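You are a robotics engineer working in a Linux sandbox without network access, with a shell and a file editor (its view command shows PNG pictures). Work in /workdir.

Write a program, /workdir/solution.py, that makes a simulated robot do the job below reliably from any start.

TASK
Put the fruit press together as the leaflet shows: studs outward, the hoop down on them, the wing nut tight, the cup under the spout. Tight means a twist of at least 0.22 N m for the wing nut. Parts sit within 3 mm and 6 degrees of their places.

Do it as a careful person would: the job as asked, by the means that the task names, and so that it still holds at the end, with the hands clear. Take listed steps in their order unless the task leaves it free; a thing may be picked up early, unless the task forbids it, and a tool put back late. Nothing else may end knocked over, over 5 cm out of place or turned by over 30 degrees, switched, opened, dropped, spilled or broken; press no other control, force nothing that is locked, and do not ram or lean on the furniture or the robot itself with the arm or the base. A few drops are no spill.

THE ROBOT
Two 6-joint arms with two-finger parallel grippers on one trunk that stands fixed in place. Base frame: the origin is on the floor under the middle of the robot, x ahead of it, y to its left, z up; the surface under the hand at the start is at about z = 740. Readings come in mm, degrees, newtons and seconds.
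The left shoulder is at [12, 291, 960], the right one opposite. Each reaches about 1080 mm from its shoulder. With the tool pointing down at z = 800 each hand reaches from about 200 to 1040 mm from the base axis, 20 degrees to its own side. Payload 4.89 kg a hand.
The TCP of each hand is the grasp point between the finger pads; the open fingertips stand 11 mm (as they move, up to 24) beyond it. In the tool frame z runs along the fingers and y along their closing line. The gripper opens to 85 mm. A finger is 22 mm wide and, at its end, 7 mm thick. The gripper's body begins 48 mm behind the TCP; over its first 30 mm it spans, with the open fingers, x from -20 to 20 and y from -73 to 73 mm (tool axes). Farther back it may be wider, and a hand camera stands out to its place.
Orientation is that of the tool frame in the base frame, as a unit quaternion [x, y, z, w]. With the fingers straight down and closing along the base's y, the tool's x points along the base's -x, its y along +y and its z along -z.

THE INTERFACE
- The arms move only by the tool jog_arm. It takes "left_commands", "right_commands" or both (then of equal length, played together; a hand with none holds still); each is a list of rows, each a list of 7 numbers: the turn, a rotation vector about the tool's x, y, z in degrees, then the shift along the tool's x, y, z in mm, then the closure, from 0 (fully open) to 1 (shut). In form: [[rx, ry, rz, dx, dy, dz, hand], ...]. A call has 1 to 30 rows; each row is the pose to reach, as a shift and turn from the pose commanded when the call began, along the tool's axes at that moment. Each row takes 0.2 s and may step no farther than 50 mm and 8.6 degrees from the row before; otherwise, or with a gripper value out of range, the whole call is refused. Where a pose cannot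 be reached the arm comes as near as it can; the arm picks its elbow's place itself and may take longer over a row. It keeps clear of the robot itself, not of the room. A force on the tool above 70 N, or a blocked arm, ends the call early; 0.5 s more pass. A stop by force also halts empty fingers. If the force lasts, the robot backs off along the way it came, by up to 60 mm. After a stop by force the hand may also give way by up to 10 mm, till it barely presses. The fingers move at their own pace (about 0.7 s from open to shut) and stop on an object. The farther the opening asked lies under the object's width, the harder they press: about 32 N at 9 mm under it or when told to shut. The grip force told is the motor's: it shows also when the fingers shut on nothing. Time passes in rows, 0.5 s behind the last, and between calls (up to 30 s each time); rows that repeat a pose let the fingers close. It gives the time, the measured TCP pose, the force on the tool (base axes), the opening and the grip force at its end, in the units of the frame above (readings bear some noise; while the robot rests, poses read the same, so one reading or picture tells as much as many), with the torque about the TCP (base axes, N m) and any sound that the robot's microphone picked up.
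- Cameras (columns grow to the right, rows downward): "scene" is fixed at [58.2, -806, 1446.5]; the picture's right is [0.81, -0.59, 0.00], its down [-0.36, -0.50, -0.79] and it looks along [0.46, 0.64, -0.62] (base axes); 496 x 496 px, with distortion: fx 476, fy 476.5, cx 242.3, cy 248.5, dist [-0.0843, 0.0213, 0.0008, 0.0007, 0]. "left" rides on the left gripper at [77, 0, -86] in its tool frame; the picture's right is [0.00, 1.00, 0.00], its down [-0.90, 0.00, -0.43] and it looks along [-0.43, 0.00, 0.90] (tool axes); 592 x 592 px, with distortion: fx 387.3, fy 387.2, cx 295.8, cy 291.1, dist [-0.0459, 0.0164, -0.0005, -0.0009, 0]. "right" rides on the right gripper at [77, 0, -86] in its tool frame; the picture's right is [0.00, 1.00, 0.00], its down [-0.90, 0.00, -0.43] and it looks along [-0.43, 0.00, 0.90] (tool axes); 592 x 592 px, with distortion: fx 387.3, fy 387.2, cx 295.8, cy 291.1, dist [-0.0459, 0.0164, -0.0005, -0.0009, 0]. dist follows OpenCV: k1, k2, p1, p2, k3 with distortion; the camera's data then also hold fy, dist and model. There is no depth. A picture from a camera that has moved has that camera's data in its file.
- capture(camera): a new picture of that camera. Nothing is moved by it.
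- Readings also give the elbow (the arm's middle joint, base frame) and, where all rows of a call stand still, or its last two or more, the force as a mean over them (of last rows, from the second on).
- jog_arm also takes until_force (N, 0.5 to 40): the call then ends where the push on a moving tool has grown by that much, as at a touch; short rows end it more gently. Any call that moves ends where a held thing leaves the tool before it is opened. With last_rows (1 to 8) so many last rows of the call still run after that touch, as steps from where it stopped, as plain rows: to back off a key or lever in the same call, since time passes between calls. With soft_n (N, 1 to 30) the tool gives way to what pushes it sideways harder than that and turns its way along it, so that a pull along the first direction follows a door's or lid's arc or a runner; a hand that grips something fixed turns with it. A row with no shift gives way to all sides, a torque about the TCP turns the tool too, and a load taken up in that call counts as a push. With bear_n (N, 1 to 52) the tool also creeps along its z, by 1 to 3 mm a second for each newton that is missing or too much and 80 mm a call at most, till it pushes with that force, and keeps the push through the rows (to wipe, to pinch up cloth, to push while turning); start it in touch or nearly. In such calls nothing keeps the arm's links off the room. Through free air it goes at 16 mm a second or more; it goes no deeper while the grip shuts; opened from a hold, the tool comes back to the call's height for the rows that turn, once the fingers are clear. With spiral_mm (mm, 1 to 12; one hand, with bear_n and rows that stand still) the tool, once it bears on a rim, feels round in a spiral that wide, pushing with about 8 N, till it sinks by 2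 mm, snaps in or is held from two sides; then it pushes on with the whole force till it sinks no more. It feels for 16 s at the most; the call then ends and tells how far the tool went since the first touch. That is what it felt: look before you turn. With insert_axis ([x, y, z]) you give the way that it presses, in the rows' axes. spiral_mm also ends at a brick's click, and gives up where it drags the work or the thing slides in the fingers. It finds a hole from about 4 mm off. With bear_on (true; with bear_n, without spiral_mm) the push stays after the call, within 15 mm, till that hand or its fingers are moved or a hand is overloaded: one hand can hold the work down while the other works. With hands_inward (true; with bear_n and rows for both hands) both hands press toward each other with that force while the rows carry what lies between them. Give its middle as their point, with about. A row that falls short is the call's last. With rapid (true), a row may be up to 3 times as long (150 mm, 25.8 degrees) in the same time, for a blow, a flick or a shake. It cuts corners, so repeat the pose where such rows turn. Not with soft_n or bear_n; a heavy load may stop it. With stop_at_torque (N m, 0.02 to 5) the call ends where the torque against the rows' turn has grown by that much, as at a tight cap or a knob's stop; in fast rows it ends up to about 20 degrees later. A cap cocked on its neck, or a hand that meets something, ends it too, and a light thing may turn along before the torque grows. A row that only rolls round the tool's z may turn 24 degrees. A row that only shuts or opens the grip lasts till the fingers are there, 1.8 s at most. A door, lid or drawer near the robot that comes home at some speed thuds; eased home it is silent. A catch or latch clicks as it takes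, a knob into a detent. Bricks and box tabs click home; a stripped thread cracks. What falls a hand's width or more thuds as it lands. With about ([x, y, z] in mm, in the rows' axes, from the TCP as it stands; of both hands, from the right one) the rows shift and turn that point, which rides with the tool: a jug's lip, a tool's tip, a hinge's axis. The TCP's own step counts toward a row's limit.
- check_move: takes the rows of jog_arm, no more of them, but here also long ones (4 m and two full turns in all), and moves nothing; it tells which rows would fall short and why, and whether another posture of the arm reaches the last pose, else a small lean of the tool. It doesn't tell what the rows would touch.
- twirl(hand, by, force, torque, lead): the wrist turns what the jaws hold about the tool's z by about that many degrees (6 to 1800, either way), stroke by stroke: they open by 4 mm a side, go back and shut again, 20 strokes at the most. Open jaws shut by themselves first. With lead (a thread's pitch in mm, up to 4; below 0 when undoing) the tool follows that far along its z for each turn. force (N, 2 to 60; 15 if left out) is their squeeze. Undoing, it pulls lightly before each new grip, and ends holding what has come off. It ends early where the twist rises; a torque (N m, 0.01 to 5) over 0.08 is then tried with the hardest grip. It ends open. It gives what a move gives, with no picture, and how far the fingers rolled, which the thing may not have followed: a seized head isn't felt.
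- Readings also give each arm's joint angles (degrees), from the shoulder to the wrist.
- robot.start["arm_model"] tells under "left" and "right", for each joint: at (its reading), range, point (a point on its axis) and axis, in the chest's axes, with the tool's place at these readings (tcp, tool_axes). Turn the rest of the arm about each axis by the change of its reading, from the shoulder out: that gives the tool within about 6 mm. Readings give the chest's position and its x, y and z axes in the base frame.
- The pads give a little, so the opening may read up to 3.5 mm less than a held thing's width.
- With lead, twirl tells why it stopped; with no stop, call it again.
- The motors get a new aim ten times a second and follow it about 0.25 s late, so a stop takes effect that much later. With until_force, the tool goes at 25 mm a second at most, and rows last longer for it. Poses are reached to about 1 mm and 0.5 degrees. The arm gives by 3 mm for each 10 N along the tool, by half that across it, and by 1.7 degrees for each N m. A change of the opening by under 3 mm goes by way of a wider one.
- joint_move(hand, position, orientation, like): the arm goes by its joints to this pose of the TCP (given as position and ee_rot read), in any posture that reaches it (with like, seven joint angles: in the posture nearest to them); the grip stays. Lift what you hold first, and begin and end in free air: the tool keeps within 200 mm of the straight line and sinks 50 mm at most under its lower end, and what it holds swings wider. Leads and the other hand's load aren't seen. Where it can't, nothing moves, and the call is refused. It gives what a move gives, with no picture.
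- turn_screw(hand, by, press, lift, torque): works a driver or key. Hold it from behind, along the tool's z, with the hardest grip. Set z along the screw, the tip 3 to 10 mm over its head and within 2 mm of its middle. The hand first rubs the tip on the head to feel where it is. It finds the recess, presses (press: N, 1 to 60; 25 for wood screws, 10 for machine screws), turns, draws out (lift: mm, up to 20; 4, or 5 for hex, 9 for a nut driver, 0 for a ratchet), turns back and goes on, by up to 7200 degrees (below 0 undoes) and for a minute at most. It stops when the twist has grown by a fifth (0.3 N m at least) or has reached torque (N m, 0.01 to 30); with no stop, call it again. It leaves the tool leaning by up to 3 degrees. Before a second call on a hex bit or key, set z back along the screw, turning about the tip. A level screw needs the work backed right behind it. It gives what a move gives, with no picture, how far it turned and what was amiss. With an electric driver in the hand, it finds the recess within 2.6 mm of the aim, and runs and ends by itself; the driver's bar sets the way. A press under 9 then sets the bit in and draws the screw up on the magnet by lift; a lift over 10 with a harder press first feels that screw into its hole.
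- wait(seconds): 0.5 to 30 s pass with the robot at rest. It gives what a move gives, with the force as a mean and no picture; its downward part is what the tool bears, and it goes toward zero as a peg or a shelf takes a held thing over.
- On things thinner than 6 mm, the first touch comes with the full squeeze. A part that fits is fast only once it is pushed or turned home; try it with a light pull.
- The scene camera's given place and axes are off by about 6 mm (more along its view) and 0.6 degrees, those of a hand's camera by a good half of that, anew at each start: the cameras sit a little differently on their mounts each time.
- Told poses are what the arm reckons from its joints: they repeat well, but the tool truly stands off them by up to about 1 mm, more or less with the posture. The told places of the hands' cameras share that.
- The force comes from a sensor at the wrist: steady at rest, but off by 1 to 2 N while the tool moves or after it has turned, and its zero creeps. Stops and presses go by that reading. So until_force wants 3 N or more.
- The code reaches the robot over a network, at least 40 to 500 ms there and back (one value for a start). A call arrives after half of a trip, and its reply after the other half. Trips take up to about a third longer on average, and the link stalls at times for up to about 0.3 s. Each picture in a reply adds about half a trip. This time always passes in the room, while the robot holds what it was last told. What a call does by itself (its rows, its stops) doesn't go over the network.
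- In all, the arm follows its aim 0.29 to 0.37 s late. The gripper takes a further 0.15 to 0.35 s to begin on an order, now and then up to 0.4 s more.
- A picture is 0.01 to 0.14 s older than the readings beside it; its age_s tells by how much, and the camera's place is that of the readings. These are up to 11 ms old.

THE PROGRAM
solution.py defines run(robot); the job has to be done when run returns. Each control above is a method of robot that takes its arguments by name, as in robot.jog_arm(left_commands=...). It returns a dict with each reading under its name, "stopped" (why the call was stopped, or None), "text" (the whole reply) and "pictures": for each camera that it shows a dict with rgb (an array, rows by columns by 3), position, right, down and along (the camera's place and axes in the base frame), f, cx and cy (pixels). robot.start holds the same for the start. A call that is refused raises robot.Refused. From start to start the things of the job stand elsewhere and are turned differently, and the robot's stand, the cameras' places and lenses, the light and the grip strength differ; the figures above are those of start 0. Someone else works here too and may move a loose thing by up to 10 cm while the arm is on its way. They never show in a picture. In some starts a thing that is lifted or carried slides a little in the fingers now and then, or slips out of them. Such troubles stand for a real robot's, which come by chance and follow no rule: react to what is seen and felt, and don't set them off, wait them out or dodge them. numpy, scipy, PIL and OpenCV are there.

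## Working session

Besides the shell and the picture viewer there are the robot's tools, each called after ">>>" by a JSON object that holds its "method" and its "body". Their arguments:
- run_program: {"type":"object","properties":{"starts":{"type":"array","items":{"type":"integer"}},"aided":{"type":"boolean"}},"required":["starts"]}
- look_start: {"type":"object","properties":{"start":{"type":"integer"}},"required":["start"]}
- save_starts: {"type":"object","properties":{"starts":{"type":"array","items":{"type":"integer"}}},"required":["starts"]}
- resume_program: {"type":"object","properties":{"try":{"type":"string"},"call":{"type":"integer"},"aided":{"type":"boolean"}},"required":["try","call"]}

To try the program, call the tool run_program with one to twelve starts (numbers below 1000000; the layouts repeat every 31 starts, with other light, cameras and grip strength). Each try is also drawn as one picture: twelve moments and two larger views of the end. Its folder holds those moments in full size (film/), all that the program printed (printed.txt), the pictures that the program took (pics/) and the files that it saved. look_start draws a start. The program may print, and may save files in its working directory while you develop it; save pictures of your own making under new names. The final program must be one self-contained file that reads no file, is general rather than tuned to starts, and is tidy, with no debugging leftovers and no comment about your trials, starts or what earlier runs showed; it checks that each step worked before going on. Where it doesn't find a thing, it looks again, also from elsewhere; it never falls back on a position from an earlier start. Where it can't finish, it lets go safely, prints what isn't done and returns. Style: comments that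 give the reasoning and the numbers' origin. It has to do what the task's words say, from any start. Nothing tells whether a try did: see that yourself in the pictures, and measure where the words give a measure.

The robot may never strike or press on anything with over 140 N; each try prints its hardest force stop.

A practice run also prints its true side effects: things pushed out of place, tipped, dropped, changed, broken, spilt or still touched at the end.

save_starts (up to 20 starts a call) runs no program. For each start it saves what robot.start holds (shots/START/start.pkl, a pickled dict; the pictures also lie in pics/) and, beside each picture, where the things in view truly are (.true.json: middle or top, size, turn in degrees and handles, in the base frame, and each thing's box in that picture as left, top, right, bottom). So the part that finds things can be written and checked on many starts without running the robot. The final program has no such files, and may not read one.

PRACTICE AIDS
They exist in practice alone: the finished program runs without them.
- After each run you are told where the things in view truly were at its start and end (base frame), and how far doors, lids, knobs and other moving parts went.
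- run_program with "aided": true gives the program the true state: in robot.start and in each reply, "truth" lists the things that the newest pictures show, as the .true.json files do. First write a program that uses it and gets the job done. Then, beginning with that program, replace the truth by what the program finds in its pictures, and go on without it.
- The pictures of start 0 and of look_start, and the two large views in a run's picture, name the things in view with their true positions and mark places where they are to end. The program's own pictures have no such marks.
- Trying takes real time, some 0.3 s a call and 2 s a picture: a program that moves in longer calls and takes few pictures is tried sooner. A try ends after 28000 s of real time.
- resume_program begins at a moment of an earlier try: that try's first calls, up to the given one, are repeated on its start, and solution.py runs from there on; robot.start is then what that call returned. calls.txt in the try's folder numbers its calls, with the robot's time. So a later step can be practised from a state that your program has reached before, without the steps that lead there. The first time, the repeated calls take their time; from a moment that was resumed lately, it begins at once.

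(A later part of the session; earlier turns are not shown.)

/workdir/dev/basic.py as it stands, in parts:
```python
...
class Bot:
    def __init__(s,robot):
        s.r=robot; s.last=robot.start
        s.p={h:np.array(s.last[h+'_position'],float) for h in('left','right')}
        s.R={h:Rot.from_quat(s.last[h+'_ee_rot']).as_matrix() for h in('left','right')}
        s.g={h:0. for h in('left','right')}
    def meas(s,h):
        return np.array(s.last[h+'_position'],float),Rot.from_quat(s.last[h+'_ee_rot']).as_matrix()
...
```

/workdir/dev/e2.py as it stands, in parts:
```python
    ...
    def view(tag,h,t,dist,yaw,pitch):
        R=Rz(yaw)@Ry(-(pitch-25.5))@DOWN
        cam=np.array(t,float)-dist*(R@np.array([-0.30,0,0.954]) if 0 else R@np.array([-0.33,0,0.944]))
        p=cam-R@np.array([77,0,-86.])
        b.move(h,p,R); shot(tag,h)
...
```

View /workdir/tmp/a.png

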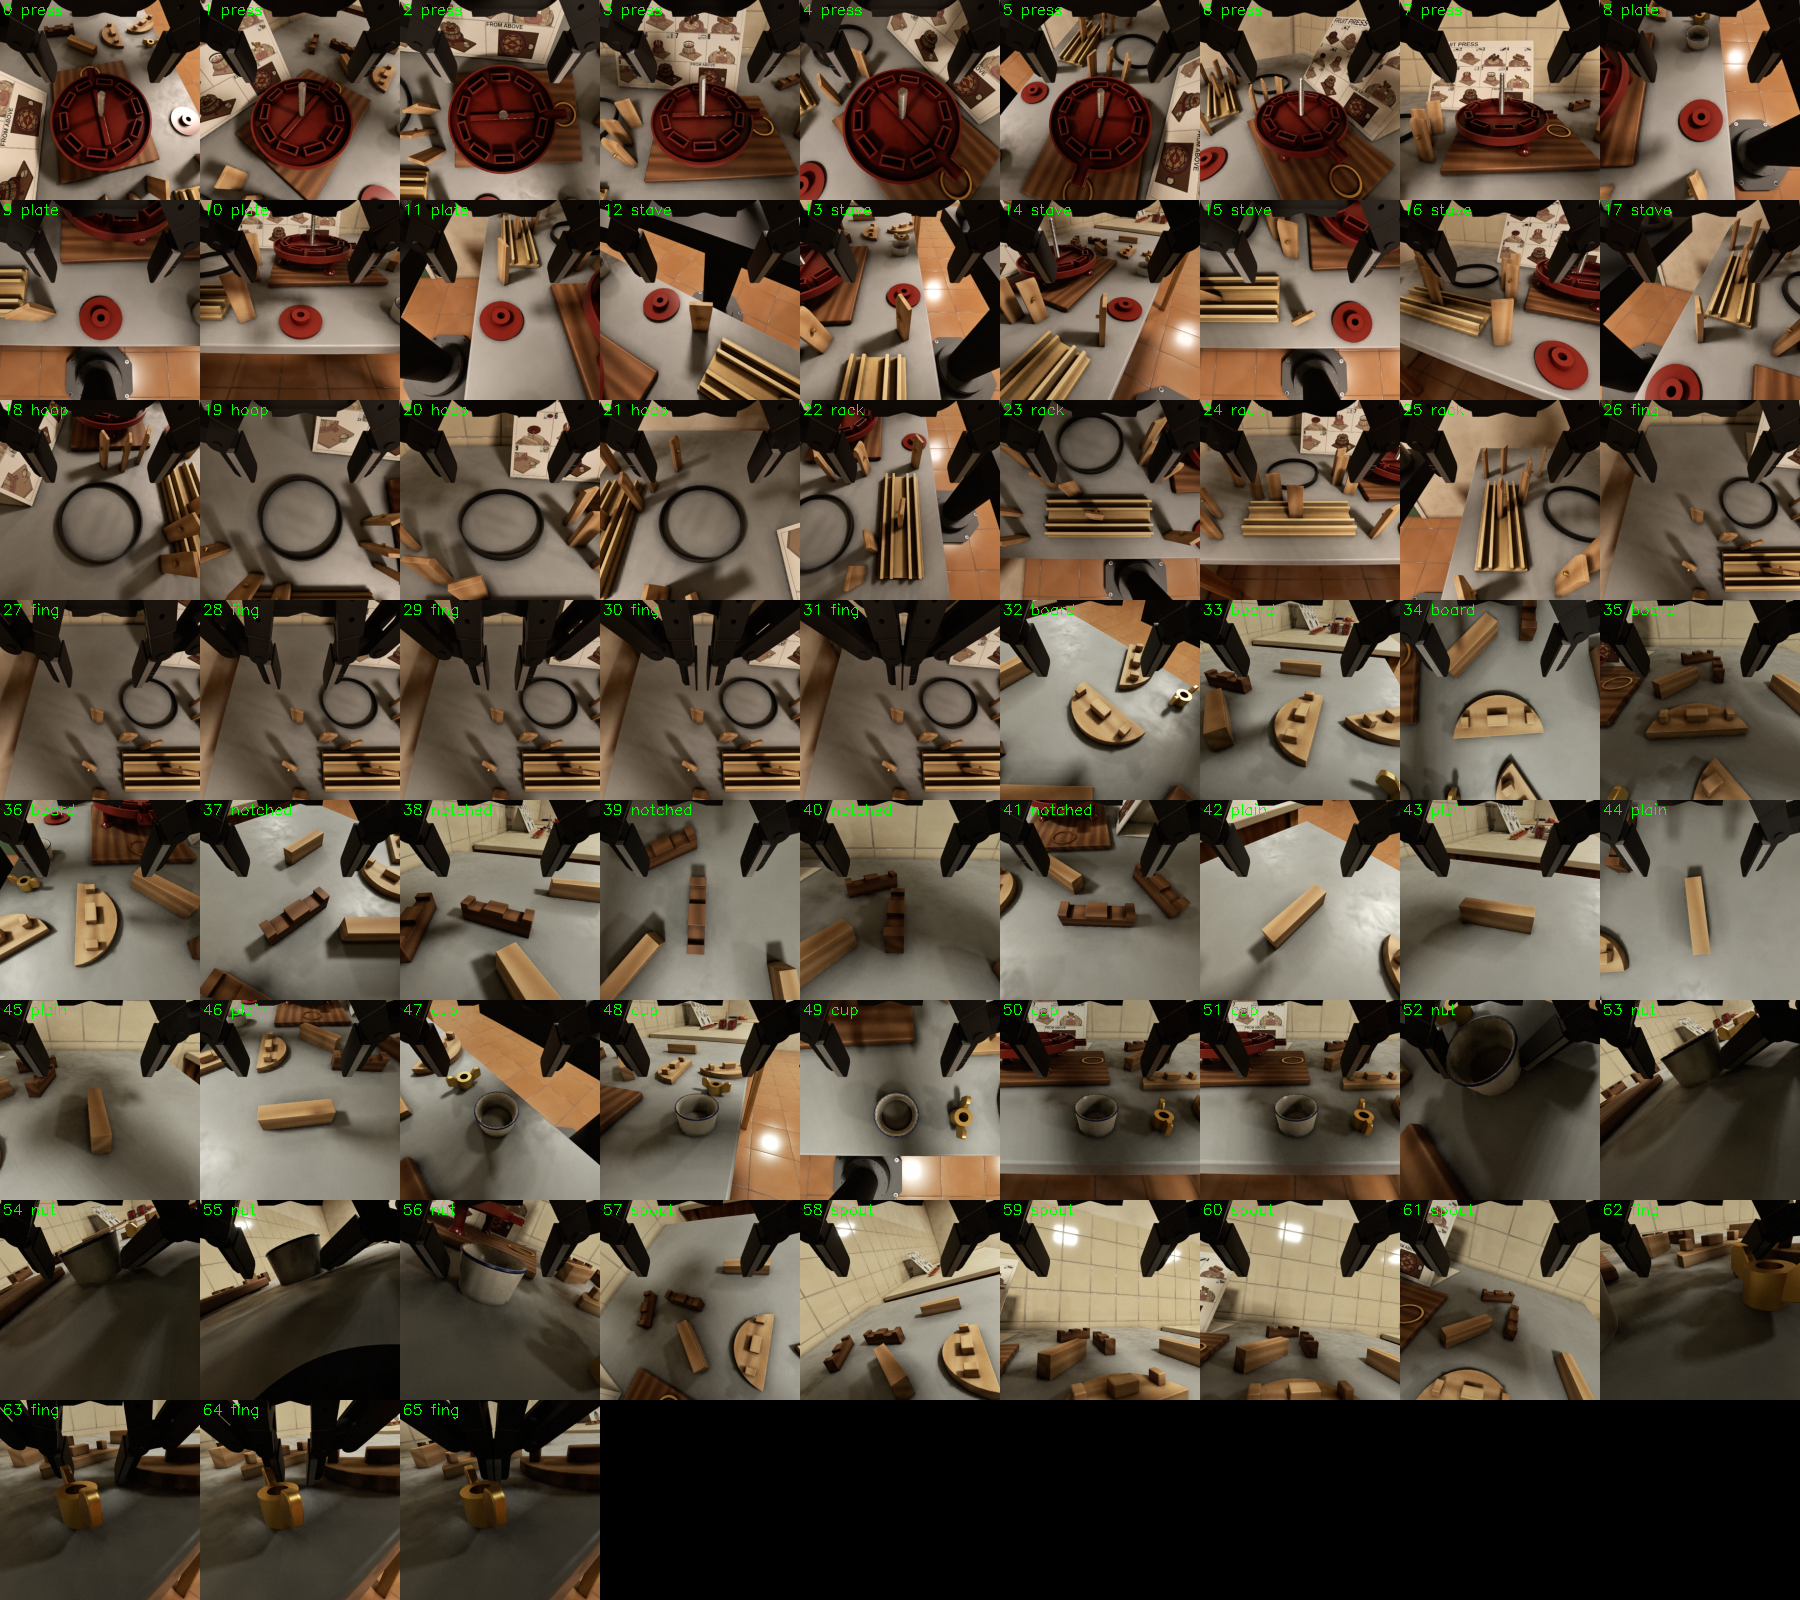

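```bash
cd /workdir; D=runs/006_start0; sed -n 62,66p $D/printed.txt | cut -c1-250; python3 - <<'E'
import pickle,cv2,numpy as np
L=pickle.load(open('runs/006_start0/log.pkl','rb'))
def c(i,x,y,s,g=0.7):
    im=L[i]['pic']['rgb'][::-1,::-1,::-1][y-s:y+s,x-s:x+s]
    im=(255*(im/255.)**g).astype(np.uint8)
    return cv2.resize(im,(500,500),interpolation=cv2.INTER_CUBIC)
ims=[c(14,305,370,130),c(12,305,360,90),c(15,305,350,60),c(7,330,350,190),c(63,235,320,110),c(50,300,350,100),c(10,300,360,90),c(25,280,400,150),c(30,296,200,200,.5)]
cv2.imwrite('tmp/a.png',np.vstack([np.hstack(ims[i:i+3]) for i in range(0,len(ims),3)]))
E
```

```text
right -> [ 361.1 -184.6  838.7] err [0.49 0.46 0.29] [0.17 0.15 0.26] None 181.3 [] [2.9, -1.5, 3.6] 85.1
right -> [ 412.  -209.   831.7] err [0.58 0.6  0.86] [-0.23  0.11 -0.03] None 184.6 [] [0.0, 0.7, -0.9] 85.1
right -> [ 344.  -209.   838.7] err [0.71 0.4  0.89] [0.   0.43 0.  ] None 186.9 [] [0.6, -0.8, 0.7] 85.1
right -> [ 370.  -205.5  842.7] err [-25.2   -3.21  -3.37] [ 29.94 -15.27  85.28] None 188.2 [] [1.0, -1.0, 0.9] 85.1
right -> [ 368. -291.  950.] err [ -24.6   82.3 -110. ] [ -0.12 -28.85   1.39] None 189.5 [] [0.9, -1.1, 0.6] 85.1
```

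View /workdir/tmp/a.png

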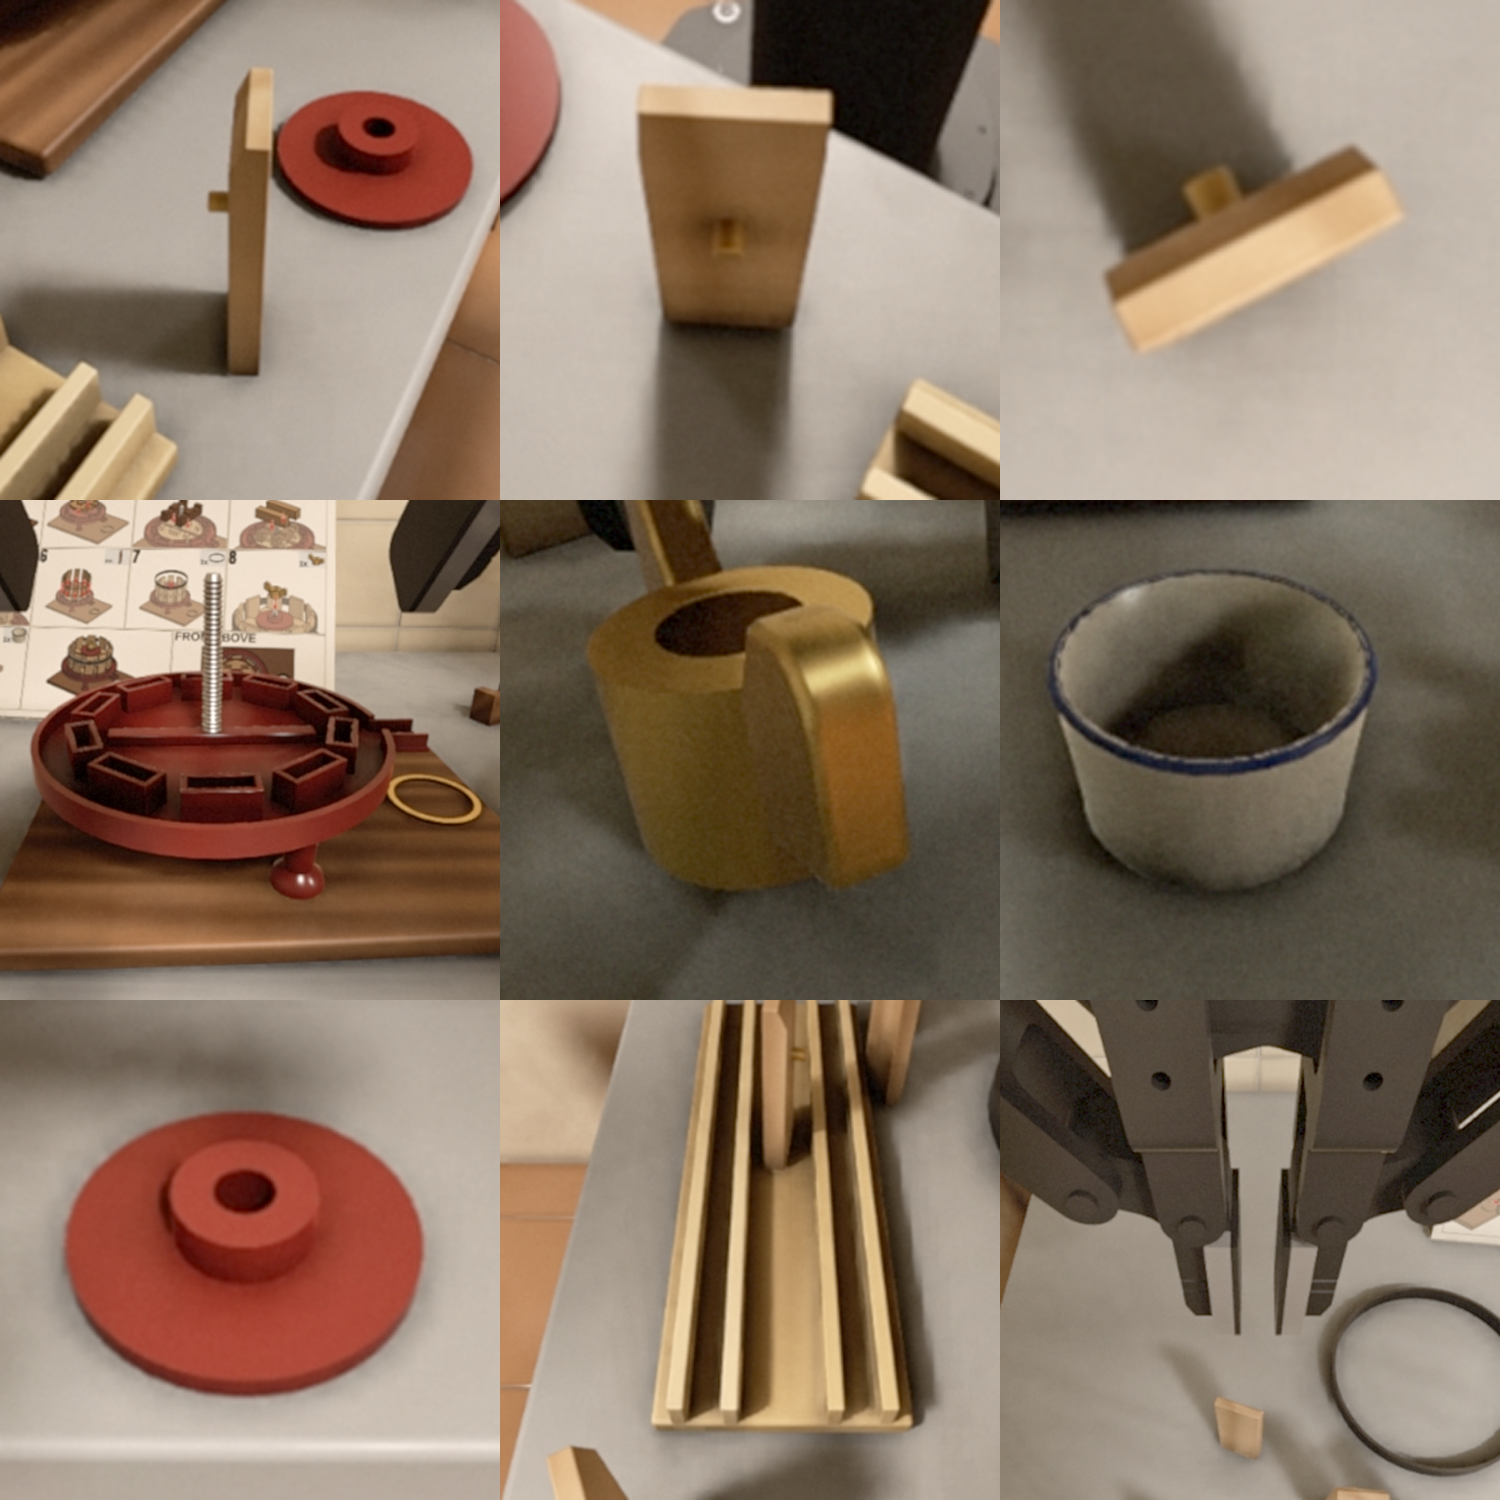

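```bash
cd /workdir; mkdir -p src; cat > src/a_geom.py <<'E'
import itertools

import cv2
import numpy as np
from scipy import ndimage
from scipy.spatial.transform import Rotation

# Lengths are in mm, angles in degrees; a pose is a 4 x 4 matrix in the base frame.
TABLE = 740.0  # height of the table, from the robot's description
X, Y, Z = np.eye(3)
HANDS = ("left", "right")


class Trouble(Exception):
    """A step did not work out; the caller looks again and retries."""


# --------------------------------------------------------------------------
# Poses
# --------------------------------------------------------------------------

def shift(x=0.0, y=0.0, z=0.0):
    pose = np.eye(4)
    pose[:3, 3] = x, y, z
    return pose


def turn(axis, degrees=1.0):
    """Rotation by the vector axis * degrees."""
    pose = np.eye(4)
    pose[:3, :3] = cv2.Rodrigues(np.radians(np.asarray(axis, float) * degrees))[0]
    return pose


def inverse(pose):
    out = np.eye(4)
    out[:3, :3] = pose[:3, :3].T
    out[:3, 3] = -pose[:3, :3].T @ pose[:3, 3]
    return out


def apply(pose, points):
    return np.asarray(points) @ pose[:3, :3].T + pose[:3, 3]


def unit(v):
    return v / np.maximum(np.linalg.norm(v, axis=-1, keepdims=True), 1e-9)


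def norm(v):
    return np.linalg.norm(v, axis=-1)


def wrap(degrees, period=360.0):
    return (degrees + period / 2) % period - period / 2


def heading(v):
    return np.degrees(np.arctan2(v[1], v[0]))


def angle(a, b):
    return np.degrees(np.arccos(np.clip(unit(a) @ unit(b), -1, 1)))


def rotvec(pose):
    return Rotation.from_matrix(pose[:3, :3]).as_rotvec(degrees=True)


def gap(a, b):
    """Distance and angle between two poses."""
    cosine = (np.trace(a[:3, :3].T @ b[:3, :3]) - 1) / 2
    return norm(a[:3, 3] - b[:3, 3]), np.degrees(np.arccos(np.clip(cosine, -1, 1)))


def swing(a, b):
    """The shortest rotation that takes direction a to direction b."""
    return turn(unit(np.cross(a, b)), angle(a, b))


def twist(step):
    """Small motion from six numbers: shift, then rotation vector."""
    return shift(*step[:3]) @ turn(step[3:])


def untwist(pose):
    return np.r_[pose[:3, 3], rotvec(pose)]


def about(point, rotation):
    return shift(*point) @ rotation @ shift(*-np.asarray(point))


# --------------------------------------------------------------------------
# Shapes
# --------------------------------------------------------------------------

def circle(radius, sides=32, start=0.0, end=360.0):
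    whole = end - start == 360.0
    a = np.radians(np.linspace(start, end, sides + (not whole), endpoint=not whole))
    return radius * np.c_[np.cos(a), np.sin(a)]


def rectangle(x0, x1, y0, y1):
    return np.array([[x0, y0], [x1, y0], [x1, y1], [x0, y1]], float)


def spread(length, spacing):
    """Evenly spread fractions of a length, about `spacing` apart."""
    n = max(1, int(length / spacing + 0.77))
    return (np.arange(n)[:, None] + 0.5) / n


class Shape:
    """A rigid thing built of prisms, in three forms.

    Edge samples are matched to pictures, skin samples give its colour and
    its clearance from other things, and convex solids tell what it hides
    and what would run into it.
    """

    def __init__(self, spacing=4.0):
        self.spacing = spacing
        self._edges, self._skin, self._solids = [], [], []

    def _edge(self, a, b, side_a, side_b, smooth=False):
        for t in spread(norm(b - a), self.spacing):
            self._edges.append(np.r_[a + t * (b - a), unit(b - a), side_a, side_b, smooth])

    def prism(self, outline, z0, z1, frame=np.eye(4), top=None, edges=True, solid=True):
        """Extrude an anticlockwise outline; a clockwise one draws a hole."""
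        top = outline if top is None else top
        low = apply(frame, np.c_[outline, np.full(len(outline), z0)])
        high = apply(frame, np.c_[top, np.full(len(top), z1)])
        low_next, high_next = np.roll(low, -1, 0), np.roll(high, -1, 0)
        up = frame[:3, 2]
        sides = unit(np.cross(low_next - low, high - low))
        for i, side in enumerate(sides):
            if edges:
                self._edge(high[i], high_next[i], up, side)
                self._edge(low[i], low_next[i], -up, side)
                # The facets of a round wall show an edge only at its outline.
                self._edge(low[i], high[i], sides[i - 1], side, sides[i - 1] @ side > 0.85)
            if solid:
                for t in spread(norm(low_next[i] - low[i]), 2 * self.spacing):
                    a, b = low[i] + t * (low_next[i] - low[i]), high[i] + t * (high_next[i] - high[i])
                    self._skin += [np.r_[p, side] for p in a + spread(z1 - z0, 2 * self.spacing) * (b - a)]
        if solid:
            normals = np.vstack([sides, up, -up])
            offsets = np.sum(normals * np.vstack([low, high[0], low[0]]), 1)
            corners = np.vstack([low, high])
            centre = (corners.min(0) + corners.max(0)) / 2
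            self._solids.append((np.c_[normals, -offsets], np.r_[centre, norm(corners - centre).max()], corners))
            for face, z, normal in ((top, z1, up), (outline, z0, -up)):
                corner, size = np.min(face, 0), np.ptp(face, axis=0)
                xs, ys = (corner[k] + size[k] * spread(size[k], 2 * self.spacing)[:, 0] for k in (0, 1))
                grid = apply(frame, [(x, y, z) for x in xs for y in ys])
                inside = np.all(grid @ sides.T < offsets[:-2] - 0.5, 1)
                self._skin += [np.r_[p, normal] for p in grid[inside]]
        return self

    def box(self, x0, x1, y0, y1, z0, z1, frame=np.eye(4), **options):
        return self.prism(rectangle(x0, x1, y0, y1), z0, z1, frame, **options)

    def wall(self, outer, inner, z0, z1, frame=np.eye(4), flare=1.0):
        """A closed wall between two outlines with as many corners each."""
        self.prism(outer, z0, z1, frame, outer * flare, solid=False)
        self.prism(inner[::-1], z0, z1, frame, inner[::-1] * flare, solid=False)
        for i in range(len(outer)):
            piece = np.array([outer[i - 1], outer[i], inner[i], inner[i - 1]])
            self.prism(piece, z0, z1, frame, piece * flare, edges=False)
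        return self

    def finish(self):
        self.planes = [planes for planes, _, _ in self._solids]
        self.balls = np.array([ball for _, ball, _ in self._solids])
        self.corners = np.vstack([corners for _, _, corners in self._solids])
        self.centre = (self.corners.min(0) + self.corners.max(0)) / 2
        self.radius = norm(self.corners - self.centre).max()
        edges = np.array(self._edges).reshape(-1, 13)
        self.points, self.tangents = edges[:, 0:3], edges[:, 3:6]
        self.side_a, self.side_b, self.smooth = edges[:, 6:9], edges[:, 9:12], edges[:, 12] > 0
        skin = np.array(self._skin)
        skin = skin[self.distance(skin[:, :3] + 0.5 * skin[:, 3:], 1.0) > 0]
        self.skin, self.skin_normals = skin[:, :3], skin[:, 3:]
        cloud = np.vstack([self.corners, self.points[~self.smooth], self.skin])
        self.cloud = cloud[np.unique(np.round(cloud / self.spacing), axis=0, return_index=True)[1]]
        return self

    def distance(self, points, limit):
        """How far points are from the shape (never too much), up to `limit`."""
        out = np.full(len(points), float(limit))
        close = np.flatnonzero(norm(points - self.centre) < self.radius + limit)
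        if len(close):
            points = points[close]
            near = norm(points[:, None] - self.balls[:, :3]) < self.balls[:, 3] + limit
            for k in np.flatnonzero(near.any(0)):
                planes, which = self.planes[k], close[near[:, k]]
                outside = (points[near[:, k]] @ planes[:, :3].T + planes[:, 3]).max(1)
                out[which] = np.minimum(out[which], outside)
        return out

    def hides(self, eye, points, grow):
        """Which points the shape, grown by `grow`, hides from the eye."""
        hidden = np.zeros(len(points), bool)
        rays = points - eye
        to_balls = self.balls[:, :3] - eye
        miss = norm(to_balls) ** 2 - (unit(rays) @ to_balls.T) ** 2
        near = miss < (self.balls[:, 3] + 2 * abs(grow)) ** 2
        for k in np.flatnonzero(near.any(0)):
            which = np.flatnonzero(near[:, k] & ~hidden)
            planes = self.planes[k]
            rate = rays[which] @ planes[:, :3].T + 1e-9
            cross = -(planes[:, :3] @ eye + planes[:, 3] - grow) / rate
            enter = np.where(rate < 0, cross, 0).max(1)
            leave = np.where(rate > 0, cross, 1).min(1)
            hidden[which] = enter < leave
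        return hidden

    def facing(self, eye):
        """Edge samples that face the eye, and which of them are outline."""
        look = unit(eye - self.points)
        a, b = np.sum(look * self.side_a, 1), np.sum(look * self.side_b, 1)
        outline = (a > 0) != (b > 0)
        # A crease beside a face seen edge-on merges with the outline next to it.
        crease = (np.minimum(a, b) > 0.12) & ~self.smooth
        return outline | crease, outline
E
cat > src/c_view.py <<'E'
# --------------------------------------------------------------------------
# Pictures, and fitting shapes to them
# --------------------------------------------------------------------------

class Mount:
    """How a camera truly sits, as a correction of its told pose."""

    def __init__(self):
        self.pose = np.eye(4)


class View:
    """One picture with its camera's data and what the hand hides in it."""

    def __init__(self, picture, mount, hand_bodies=()):
        self.rgb = np.asarray(picture["rgb"])
        self.image = cv2.GaussianBlur(self.rgb.astype(np.float32), (0, 0), 0.7)
        self.size = self.rgb.shape[1::-1]
        self.focal = np.array([picture["f"], picture.get("fy", picture["f"])])
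        self.middle = np.array([picture["cx"], picture["cy"]])
        self.lens = np.array(picture.get("dist", np.zeros(5)), float)
        self.told = shift(*picture["position"])
        axes = np.array([picture[k] for k in ("right", "down", "along")], float).T
        self.told[:3, :3] = Rotation.from_matrix(axes).as_matrix()
        self.mount = mount
        self.hand_bodies = list(hand_bodies)

    @property
    def pose(self):
        return self.told @ self.mount.pose

    @property
    def eye(self):
        return self.pose[:3, 3]

    def project(self, points, border=3):
        """Pixels of base-frame points, and whether they are in the picture."""
        local = apply(inverse(self.pose), points)
        depth = np.maximum(local[..., 2], 1.0)
        x, y = local[..., 0] / depth, local[..., 1] / depth
        k1, k2, p1, p2, k3 = self.lens
        r2 = np.minimum(x * x + y * y, 2.0)
        gain = 1 + r2 * (k1 + r2 * (k2 + r2 * k3))
        u = (x * gain + 2 * p1 * x * y + p2 * (r2 + 2 * x * x)) * self.focal[0] + self.middle[0]
        v = (y * gain + 2 * p2 * x * y + p1 * (r2 + 2 * y * y)) * self.focal[1] + self.middle[1]
        inside = ((depth > 20) & (u > border) & (v > border)
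                  & (u < self.size[0] - 1 - border) & (v < self.size[1] - 1 - border))
        return np.stack([u, v], -1), inside

    def unhidden(self, points, bodies, grow=0.6):
        """Which points are hidden neither by the hand nor by the bodies."""
        free = np.ones(len(points), bool)
        if len(points) == 0:
            return free
        eye = self.eye
        rays = unit(points - eye)
        for body, margin in [(b, 1.5) for b in self.hand_bodies] + [(b, grow) for b in bodies]:
            to_body = body.centre - eye
            if np.min(to_body @ to_body - (rays @ to_body) ** 2) < (body.shape.radius + 3) ** 2:
                back = inverse(body.pose)
                free[free] = ~body.shape.hides(apply(back, eye), apply(back, points[free]), margin)
        return free

    def edges_in_sight(self, body, others):
        """Indices of the body's edge samples that this picture shows."""
        shape = body.shape
        eye = apply(inverse(body.pose), self.eye)
        which = np.flatnonzero(shape.facing(eye)[0])
        which = which[self.project(apply(body.pose, shape.points[which]), 5)[1]]
        which = which[~shape.hides(eye, shape.points[which], -0.15)]
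        return which[self.unhidden(apply(body.pose, shape.points[which]), others)]

    def edge_peaks(self, points, tangents, reach):
        """Look across each projected edge sample for steps in colour.

        Gives the samples' pixels, their normals in the picture, and offset
        (pixels) and strength (0 to 1) of the three strongest steps of each.
        """
        pixels = self.project(points)[0]
        along = unit(self.project(points + 0.5 * tangents)[0] - pixels)
        across = along[:, ::-1] * [1, -1]
        steps = np.arange(-reach - 1, reach + 1.01, 0.5)
        line = pixels[:, None] + steps[:, None] * across[:, None]
        strips = [cv2.remap(self.image, (line + k * along[:, None]).astype(np.float32), None,
                            cv2.INTER_CUBIC, borderMode=cv2.BORDER_REPLICATE) for k in (-1.5, 0, 1.5)]
        profile = sum(strips) / 3
        slope = norm(profile[:, 2:] - profile[:, :-2])
        # A step that runs some other way changes along the edge as well.
        skew = norm(strips[2] - strips[0])[:, 2:-2] / 3
        before, here, after = slope[:, :-2], slope[:, 1:-1], slope[:, 2:]
        contrast = np.maximum(here - 1.5 * skew, 0) / (norm(profile[:, 2:-2]) + 40)
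        strength = np.where((here > before) & (here >= after), contrast ** 2 / (contrast ** 2 + 0.025 ** 2), 0)
        offset = steps[2:-2] + 0.25 * (before - after) / np.minimum(before - 2 * here + after, -1e-6)
        best = np.argsort(-strength, 1)[:, :3]
        strength = np.take_along_axis(strength, best, 1)
        return pixels, across, np.where(strength > 0, np.take_along_axis(offset, best, 1), 0), strength


class Body:
    """A shape at a pose."""

    def __init__(self, shape, pose):
        self.shape, self.pose = shape, pose

    @property
    def centre(self):
        return apply(self.pose, self.shape.centre)


class Match:
    """A body's edge samples in one picture, with the steps found near them."""

    def __init__(self, view, body, others, reach):
        self.view, self.body = view, body
        self.which = view.edges_in_sight(body, others)
        if len(self.which):
            tangents = body.shape.tangents[self.which] @ body.pose[:3, :3].T
            self.pixels, self.across, self.offsets, self.strengths = view.edge_peaks(self.points(), tangents, reach)

    def points(self):
        return apply(self.body.pose, self.body.shape.points[self.which])

    def residuals(self, width):
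        """Pixels from each sample to its likeliest step, and that step's weight."""
        moved = np.sum((self.view.project(self.points())[0] - self.pixels) * self.across, 1)
        left = self.offsets - moved[:, None]
        weights = self.strengths * np.exp(-0.5 * (left / width) ** 2)
        best = weights.argmax(1)[:, None]
        return np.take_along_axis(left, best, 1)[:, 0], np.take_along_axis(weights, best, 1)[:, 0]

    def slopes(self, frame):
        """Pixels by which the samples move for a small twist of `frame`."""
        camera, points = self.view.pose, self.points()
        local = apply(inverse(camera), points)
        pull = self.across * self.view.focal / local[:, 2:]
        pull = np.c_[pull, -np.sum(pull * local[:, :2], 1) / local[:, 2]] @ camera[:3, :3].T @ frame[:3, :3]
        return np.c_[pull, np.radians(np.cross(apply(inverse(frame), points), pull))]
E
cat > dev/meas.py <<'E'
import sys,pickle
exec(open('/workdir/src/a_geom.py').read()); exec(open('/workdir/src/c_view.py').read())
L=pickle.load(open('/workdir/runs/006_start0/log.pkl','rb'))
import os
MO={h:Mount() for h in HANDS}
if os.path.exists('/workdir/tmp/mo.pkl'):
    for h,p in pickle.load(open('/workdir/tmp/mo.pkl','rb')).items(): MO[h].pose=p
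def grip(w):
    s=Shape(8)
    for f in (np.eye(4),turn(Z,180)):
        s.box(-12,12,w/2-1,w/2+14,-30,12,f); s.box(-20,20,w/2-8,80,-90,-14,f)
    s.box(-30,30,-60,60,-150,-46)
    return s.finish()
G=grip(85)
def mkview(l):
    T=np.eye(4); T[:3,3],T[:3,:3]=l['pose']
    v=View(l['pic'],MO[l['h']],[Body(G,T)]); v.tool=T; v.h=l['h']; return v
def overlay(v,bodies,size=600,pad=12,gam=.7,crop=None):
    px=np.vstack([v.project(apply(b.pose,b.shape.points[v.edges_in_sight(b,[o for o in bodies if o is not b])]))[0] for b in bodies])
    if crop is None:
        c=(px.min(0)+px.max(0))/2; s=np.ptp(px,axis=0).max()/2+pad
    else: c=v.project(np.array(crop[:3],float))[0]; s=crop[3]
    k=size/(2*s); M=np.array([[-k,0,size/2+k*c[0]],[0,-k,size/2+k*c[1]]])
    im=cv2.warpAffine((255*(v.rgb[:,:,::-1]/255.)**gam).astype(np.uint8),M,(size,size),flags=cv2.INTER_CUBIC)
    for p in px@M[:,:2].T+M[:,2]: cv2.circle(im,(int(p[0]*16),int(p[1]*16)),14,(0,255,0),-1,cv2.LINE_AA,4)
    return im
def sheet(ims,cols,fn='/workdir/tmp/a.png'):
    ims=list(ims)
    while len(ims)%cols: ims.append(ims[0]*0)
    cv2.imwrite(fn,np.vstack([np.hstack(ims[i:i+cols]) for i in range(0,len(ims),cols)]))
def pfit(items,sched,mounts=()):
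    """items: dict(build,par,free,pose,views,dof)"""
    for it in items: it['body']=Body(it['build'](**it['par']),it['pose'])
    for reach in sched:
        ms=[[m for m in (Match(v,it['body'],[],reach) for v in it['views']) if len(m.which)] for it in items]
        for width in (reach/2,reach/3,reach/4):
            n=6*len(mounts)+sum(6+len(it['free']) for it in items); H=np.zeros((n,n)); g=np.zeros(n); o=6*len(mounts); D=np.ones(n)*.3
            for it,mm in zip(items,ms):
                b=it['body']; dP=[]
                for k in it['free']:
                    for e in (.01,-.01):
                        q=it['build'](**{**it['par'],k:it['par'][k]+e}).points
                        if q.shape==b.shape.points.shape: dP.append((q-b.shape.points)/e); break
                D[o:o+6]=np.where(it['dof'],.3,1e9); it['st']=[]
                for m in mm:
                    r,w=m.residuals(width); J=np.zeros((len(r),n)); S=m.slopes(b.pose); J[:,o:o+6]=S
                    for i,d in enumerate(dP): J[:,o+6+i]=np.sum(S[:,:3]*d[m.which],1)
                    for i,mo in enumerate(mounts):
                        if m.view.mount is mo: J[:,6*i:6*i+6]=-m.slopes(m.view.pose)
                    H+=J.T@(J*w[:,None]); g+=J.T@(w*r); it['st'].append((round(float(m.residuals(1)[1].mean()),2),round(float(np.sqrt((w*r*r).sum()/w.sum())),2)))
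                it['o']=o; o+=6+len(it['free'])
            x=np.linalg.solve(H+np.diag(D),g)
            for i,mo in enumerate(mounts): mo.pose=mo.pose@twist(x[6*i:6*i+6])
            for it in items:
                o=it['o']; it['pose']=it['body'].pose=it['body'].pose@twist(x[o:o+6])
                for i,k in enumerate(it['free']): it['par'][k]+=x[o+6+i]
                if it['free']:
                    s=it['build'](**it['par']); it['ch']=s.points.shape!=it['body'].shape.points.shape; it['body'].shape=s
            if any(it.get('ch') for it in items): break
    for it in items: print(it['build'].__name__,untwist(it['pose']).round(2),{k:round(float(v),2) for k,v in it['par'].items()},it['st'])
    for mo in mounts: print('mount',untwist(mo.pose).round(2))
def item(build,par,free,x,y,yaw,views,dof=(1,1,0,0,0,1),z=740):
    return dict(build=build,par=dict(par),free=list(par) if free=='all' else free,pose=shift(x,y,z)@turn(Z,yaw),views=[mkview(L[i]) if isinstance(i,int) else i for i in views],dof=np.array(dof))
def tri(obs):
    A=np.zeros((3,3));b=np.zeros(3);rs=[]
    for v,px in obs:
        K=np.array([[v.focal[0],0,v.middle[0]],[0,v.focal[1],v.middle[1]],[0,0,1]])
        d=unit(v.pose[:3,:3]@np.r_[cv2.undistortPoints(np.array([[px]],float),K,v.lens)[0,0],1]); P=np.eye(3)-np.outer(d,d); A+=P;b+=P@v.eye; rs.append((P,v.eye))
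    x=np.linalg.solve(A,b); return x,[round(float(norm(P@(x-e))),1) for P,e in rs]
def plain(w=24,l=108,h=34): return Shape().box(-w/2,w/2,-l/2,l/2,0,h).finish()
def stave(w=32,t=8,h=98,sz=58,sr=3,sl=8):
    return Shape(2).box(-w/2,w/2,-t/2,t/2,0,h).prism(circle(sr,16),0,sl,shift(0,t/2,sz)@turn(X,-90)).finish()
def notched(w=24,l=108,h=34,a=14.5,b=41,d=26):
    o=np.array([[-l/2,0],[l/2,0],[l/2,h],[b,h],[b,d],[a,d],[a,h],[-a,h],[-a,d],[-b,d],[-b,h],[-l/2,h]])
    s=Shape(3).prism(o,-w/2,w/2,turn(Z,90)@turn(X,90),solid=False).box(-w/2,w/2,-l/2,l/2,0,d,edges=False)
    for y0,y1 in((-l/2,-b),(-a,a),(b,l/2)): s.box(-w/2,w/2,y0,y1,0,h,edges=False)
    return s.finish()
def board(R=69,c=7,t=12,h=28,h2=28,a=15,b=42,e=52,y0=27,y1=43,y2=27,y3=41):
    s0=np.degrees(np.arcsin(c/R))
    s=Shape(3).prism(circle(R,32,s0,180-s0),0,t).box(-a,a,y0,y1,t,h).box(b,e,y2,y3,t,h2).box(-e,-b,y2,y3,t,h2)
    return s.finish()
def hoop(ro=91,ri=87,h=16): return Shape(6).wall(circle(ro,64),circle(ri,64),0,h).finish()
def plate(R=38,t=6,r=15,h=18,ri=6.5): return Shape(4).prism(circle(R,48),0,t).wall(circle(r,32),circle(ri,32),t,h).finish()
def cup(ro=22,ri=20,h=34,fl=1.1): return Shape(4).wall(circle(ro,32),circle(ri,32),0,h,flare=fl).finish()
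E
cat > tmp/t.py <<'E'
exec(open('/workdir/dev/meas.py').read())
for i in (0,3,9,20,33,40,47):
    v=mkview(L[i]); print(i,untwist(inverse(v.tool)@v.told).round(2))
its=[item(plain,{},[],557,-544,97,range(42,47)),item(notched,dict(a=14.5,b=41,d=26),'all',684,-416,-92,range(37,42)),
 item(board,dict(R=69,c=7,t=12,h=28,h2=28,a=15,b=42,e=52,y0=27,y1=43,y2=27,y3=41),[],499-38,-365-2.6,-86,range(32,37))]
pfit(its,[12,10,8,6],[MO['right']])
its[2]['free']=list(its[2]['par'])
pfit(its,[8,6,4,3,3,2],[MO['right']])
its2=[item(stave,dict(sz=58,sr=3,sl=8),[],369+3.6,95+1.8,117,range(12,18)),item(hoop,dict(ri=87),'all',614,289,0,range(18,22),(1,1,0,0,0,0)),item(plate,dict(R=38,t=6,r=15,ri=6.5),'all',362,-8,0,range(8,12),(1,1,0,0,0,0))]
pfit(its2,[12,10,8,6,4,3,3,2],[MO['left']])
sheet([overlay(it['views'][k],[it['body']],450) for it in its+its2 for k in (0,3)],4)
pickle.dump({h:MO[h].pose for h in HANDS},open('/workdir/tmp/mo.pkl','wb'))
E
time python3 tmp/t.py
```

```text
0 [ 77.44  -0.32 -85.95 -20.03 -20.05  88.42]
3 [ 76.59   0.84 -86.12 -19.92 -19.99  88.43]
9 [ 76.77   0.82 -86.31 -19.88 -20.13  88.35]
20 [ 76.79   0.54 -86.19 -19.99 -20.07  88.29]
33 [ 76.26  -0.15 -86.54 -20.03 -19.99  88.23]
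40 [ 76.78  -0.09 -86.4  -19.88 -20.02  88.26]
47 [ 7.676e+01 -7.000e-02 -8.649e+01 -2.009e+01 -1.999e+01  8.836e+01]
plain [ 557.09 -544.57  740.     -0.      0.     96.6 ] {} [(0.83, 0.47), (0.85, 0.36), (0.9, 0.36), (0.81, 0.47), (0.78, 0.61)]
notched [ 684.25 -416.09  740.     -0.      0.    -92.33] {'a': 14.91, 'b': 41.33, 'd': 25.84} [(0.81, 0.49), (0.83, 0.48), (0.83, 0.5), (0.75, 0.55), (0.81, 0.43)]
board [ 460.66 -368.11  740.      0.     -0.    -86.21] {'R': 69.0, 'c': 7.0, 't': 12.0, 'h': 28.0, 'h2': 28.0, 'a': 15.0, 'b': 42.0, 'e': 52.0, 'y0': 27.0, 'y1': 43.0, 'y2': 27.0, 'y3': 41.0} [(0.45, 0.85), (0.32, 1.12), (0.53, 0.78), (0.27, 1.39), (0.54, 0.73)]
mount [-4.1  -0.83  0.5   0.37 -0.17  0.2 ]
plain [ 557.17 -544.59  740.     -0.      0.     96.78] {} [(0.87, 0.26), (0.83, 0.34), (0.92, 0.25), (0.83, 0.35), (0.88, 0.28)]
notched [ 684.26 -416.08  740.     -0.      0.    -92.19] {'a': 14.99, 'b': 41.36, 'd': 25.97} [(0.83, 0.33), (0.81, 0.39), (0.81, 0.4), (0.78, 0.36), (0.83, 0.28)]
board [ 460.7  -368.22  740.      0.     -0.    -86.02] {'R': 69.0, 'c': 6.98, 't': 13.71, 'h': 27.41, 'h2': 27.51, 'a': 14.62, 'b': 41.57, 'e': 52.05, 'y0': 22.21, 'y1': 42.54, 'y2': 22.65, 'y3': 37.51} [(0.69, 0.31), (0.6, 0.42), (0.82, 0.28), (0.63, 0.38), (0.76, 0.31)]
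mount [-4.38 -1.02  0.19  0.26 -0.08  0.06]
stave [371.27  96.1  740.    -0.    -0.   117.68] {'sz': 58.0, 'sr': 3.0, 'sl': 8.0} [(0.67, 0.44), (0.08, 0.7), (0.14, 0.41), (0.14, 0.77), (0.33, 0.47), (0.12, 0.63)]
hoop [613.94 288.99 740.    -0.    -0.     0.  ] {'ri': 91.03} [(0.82, 0.29), (0.82, 0.22), (0.58, 0.34), (0.66, 0.31)]
plate [362.09  -7.34 740.    -0.    -0.     0.  ] {'R': 41.91, 't': 5.04, 'r': 16.85, 'ri': 7.05} [(0.81, 0.33), (0.93, 0.24), (0.87, 0.32), (0.8, 0.34)]
mount [  2.38   3.4  -10.26  -0.2   -0.     0.06]
real	0m8.277s
user	0m8.077s
sys	0m0.312s
```

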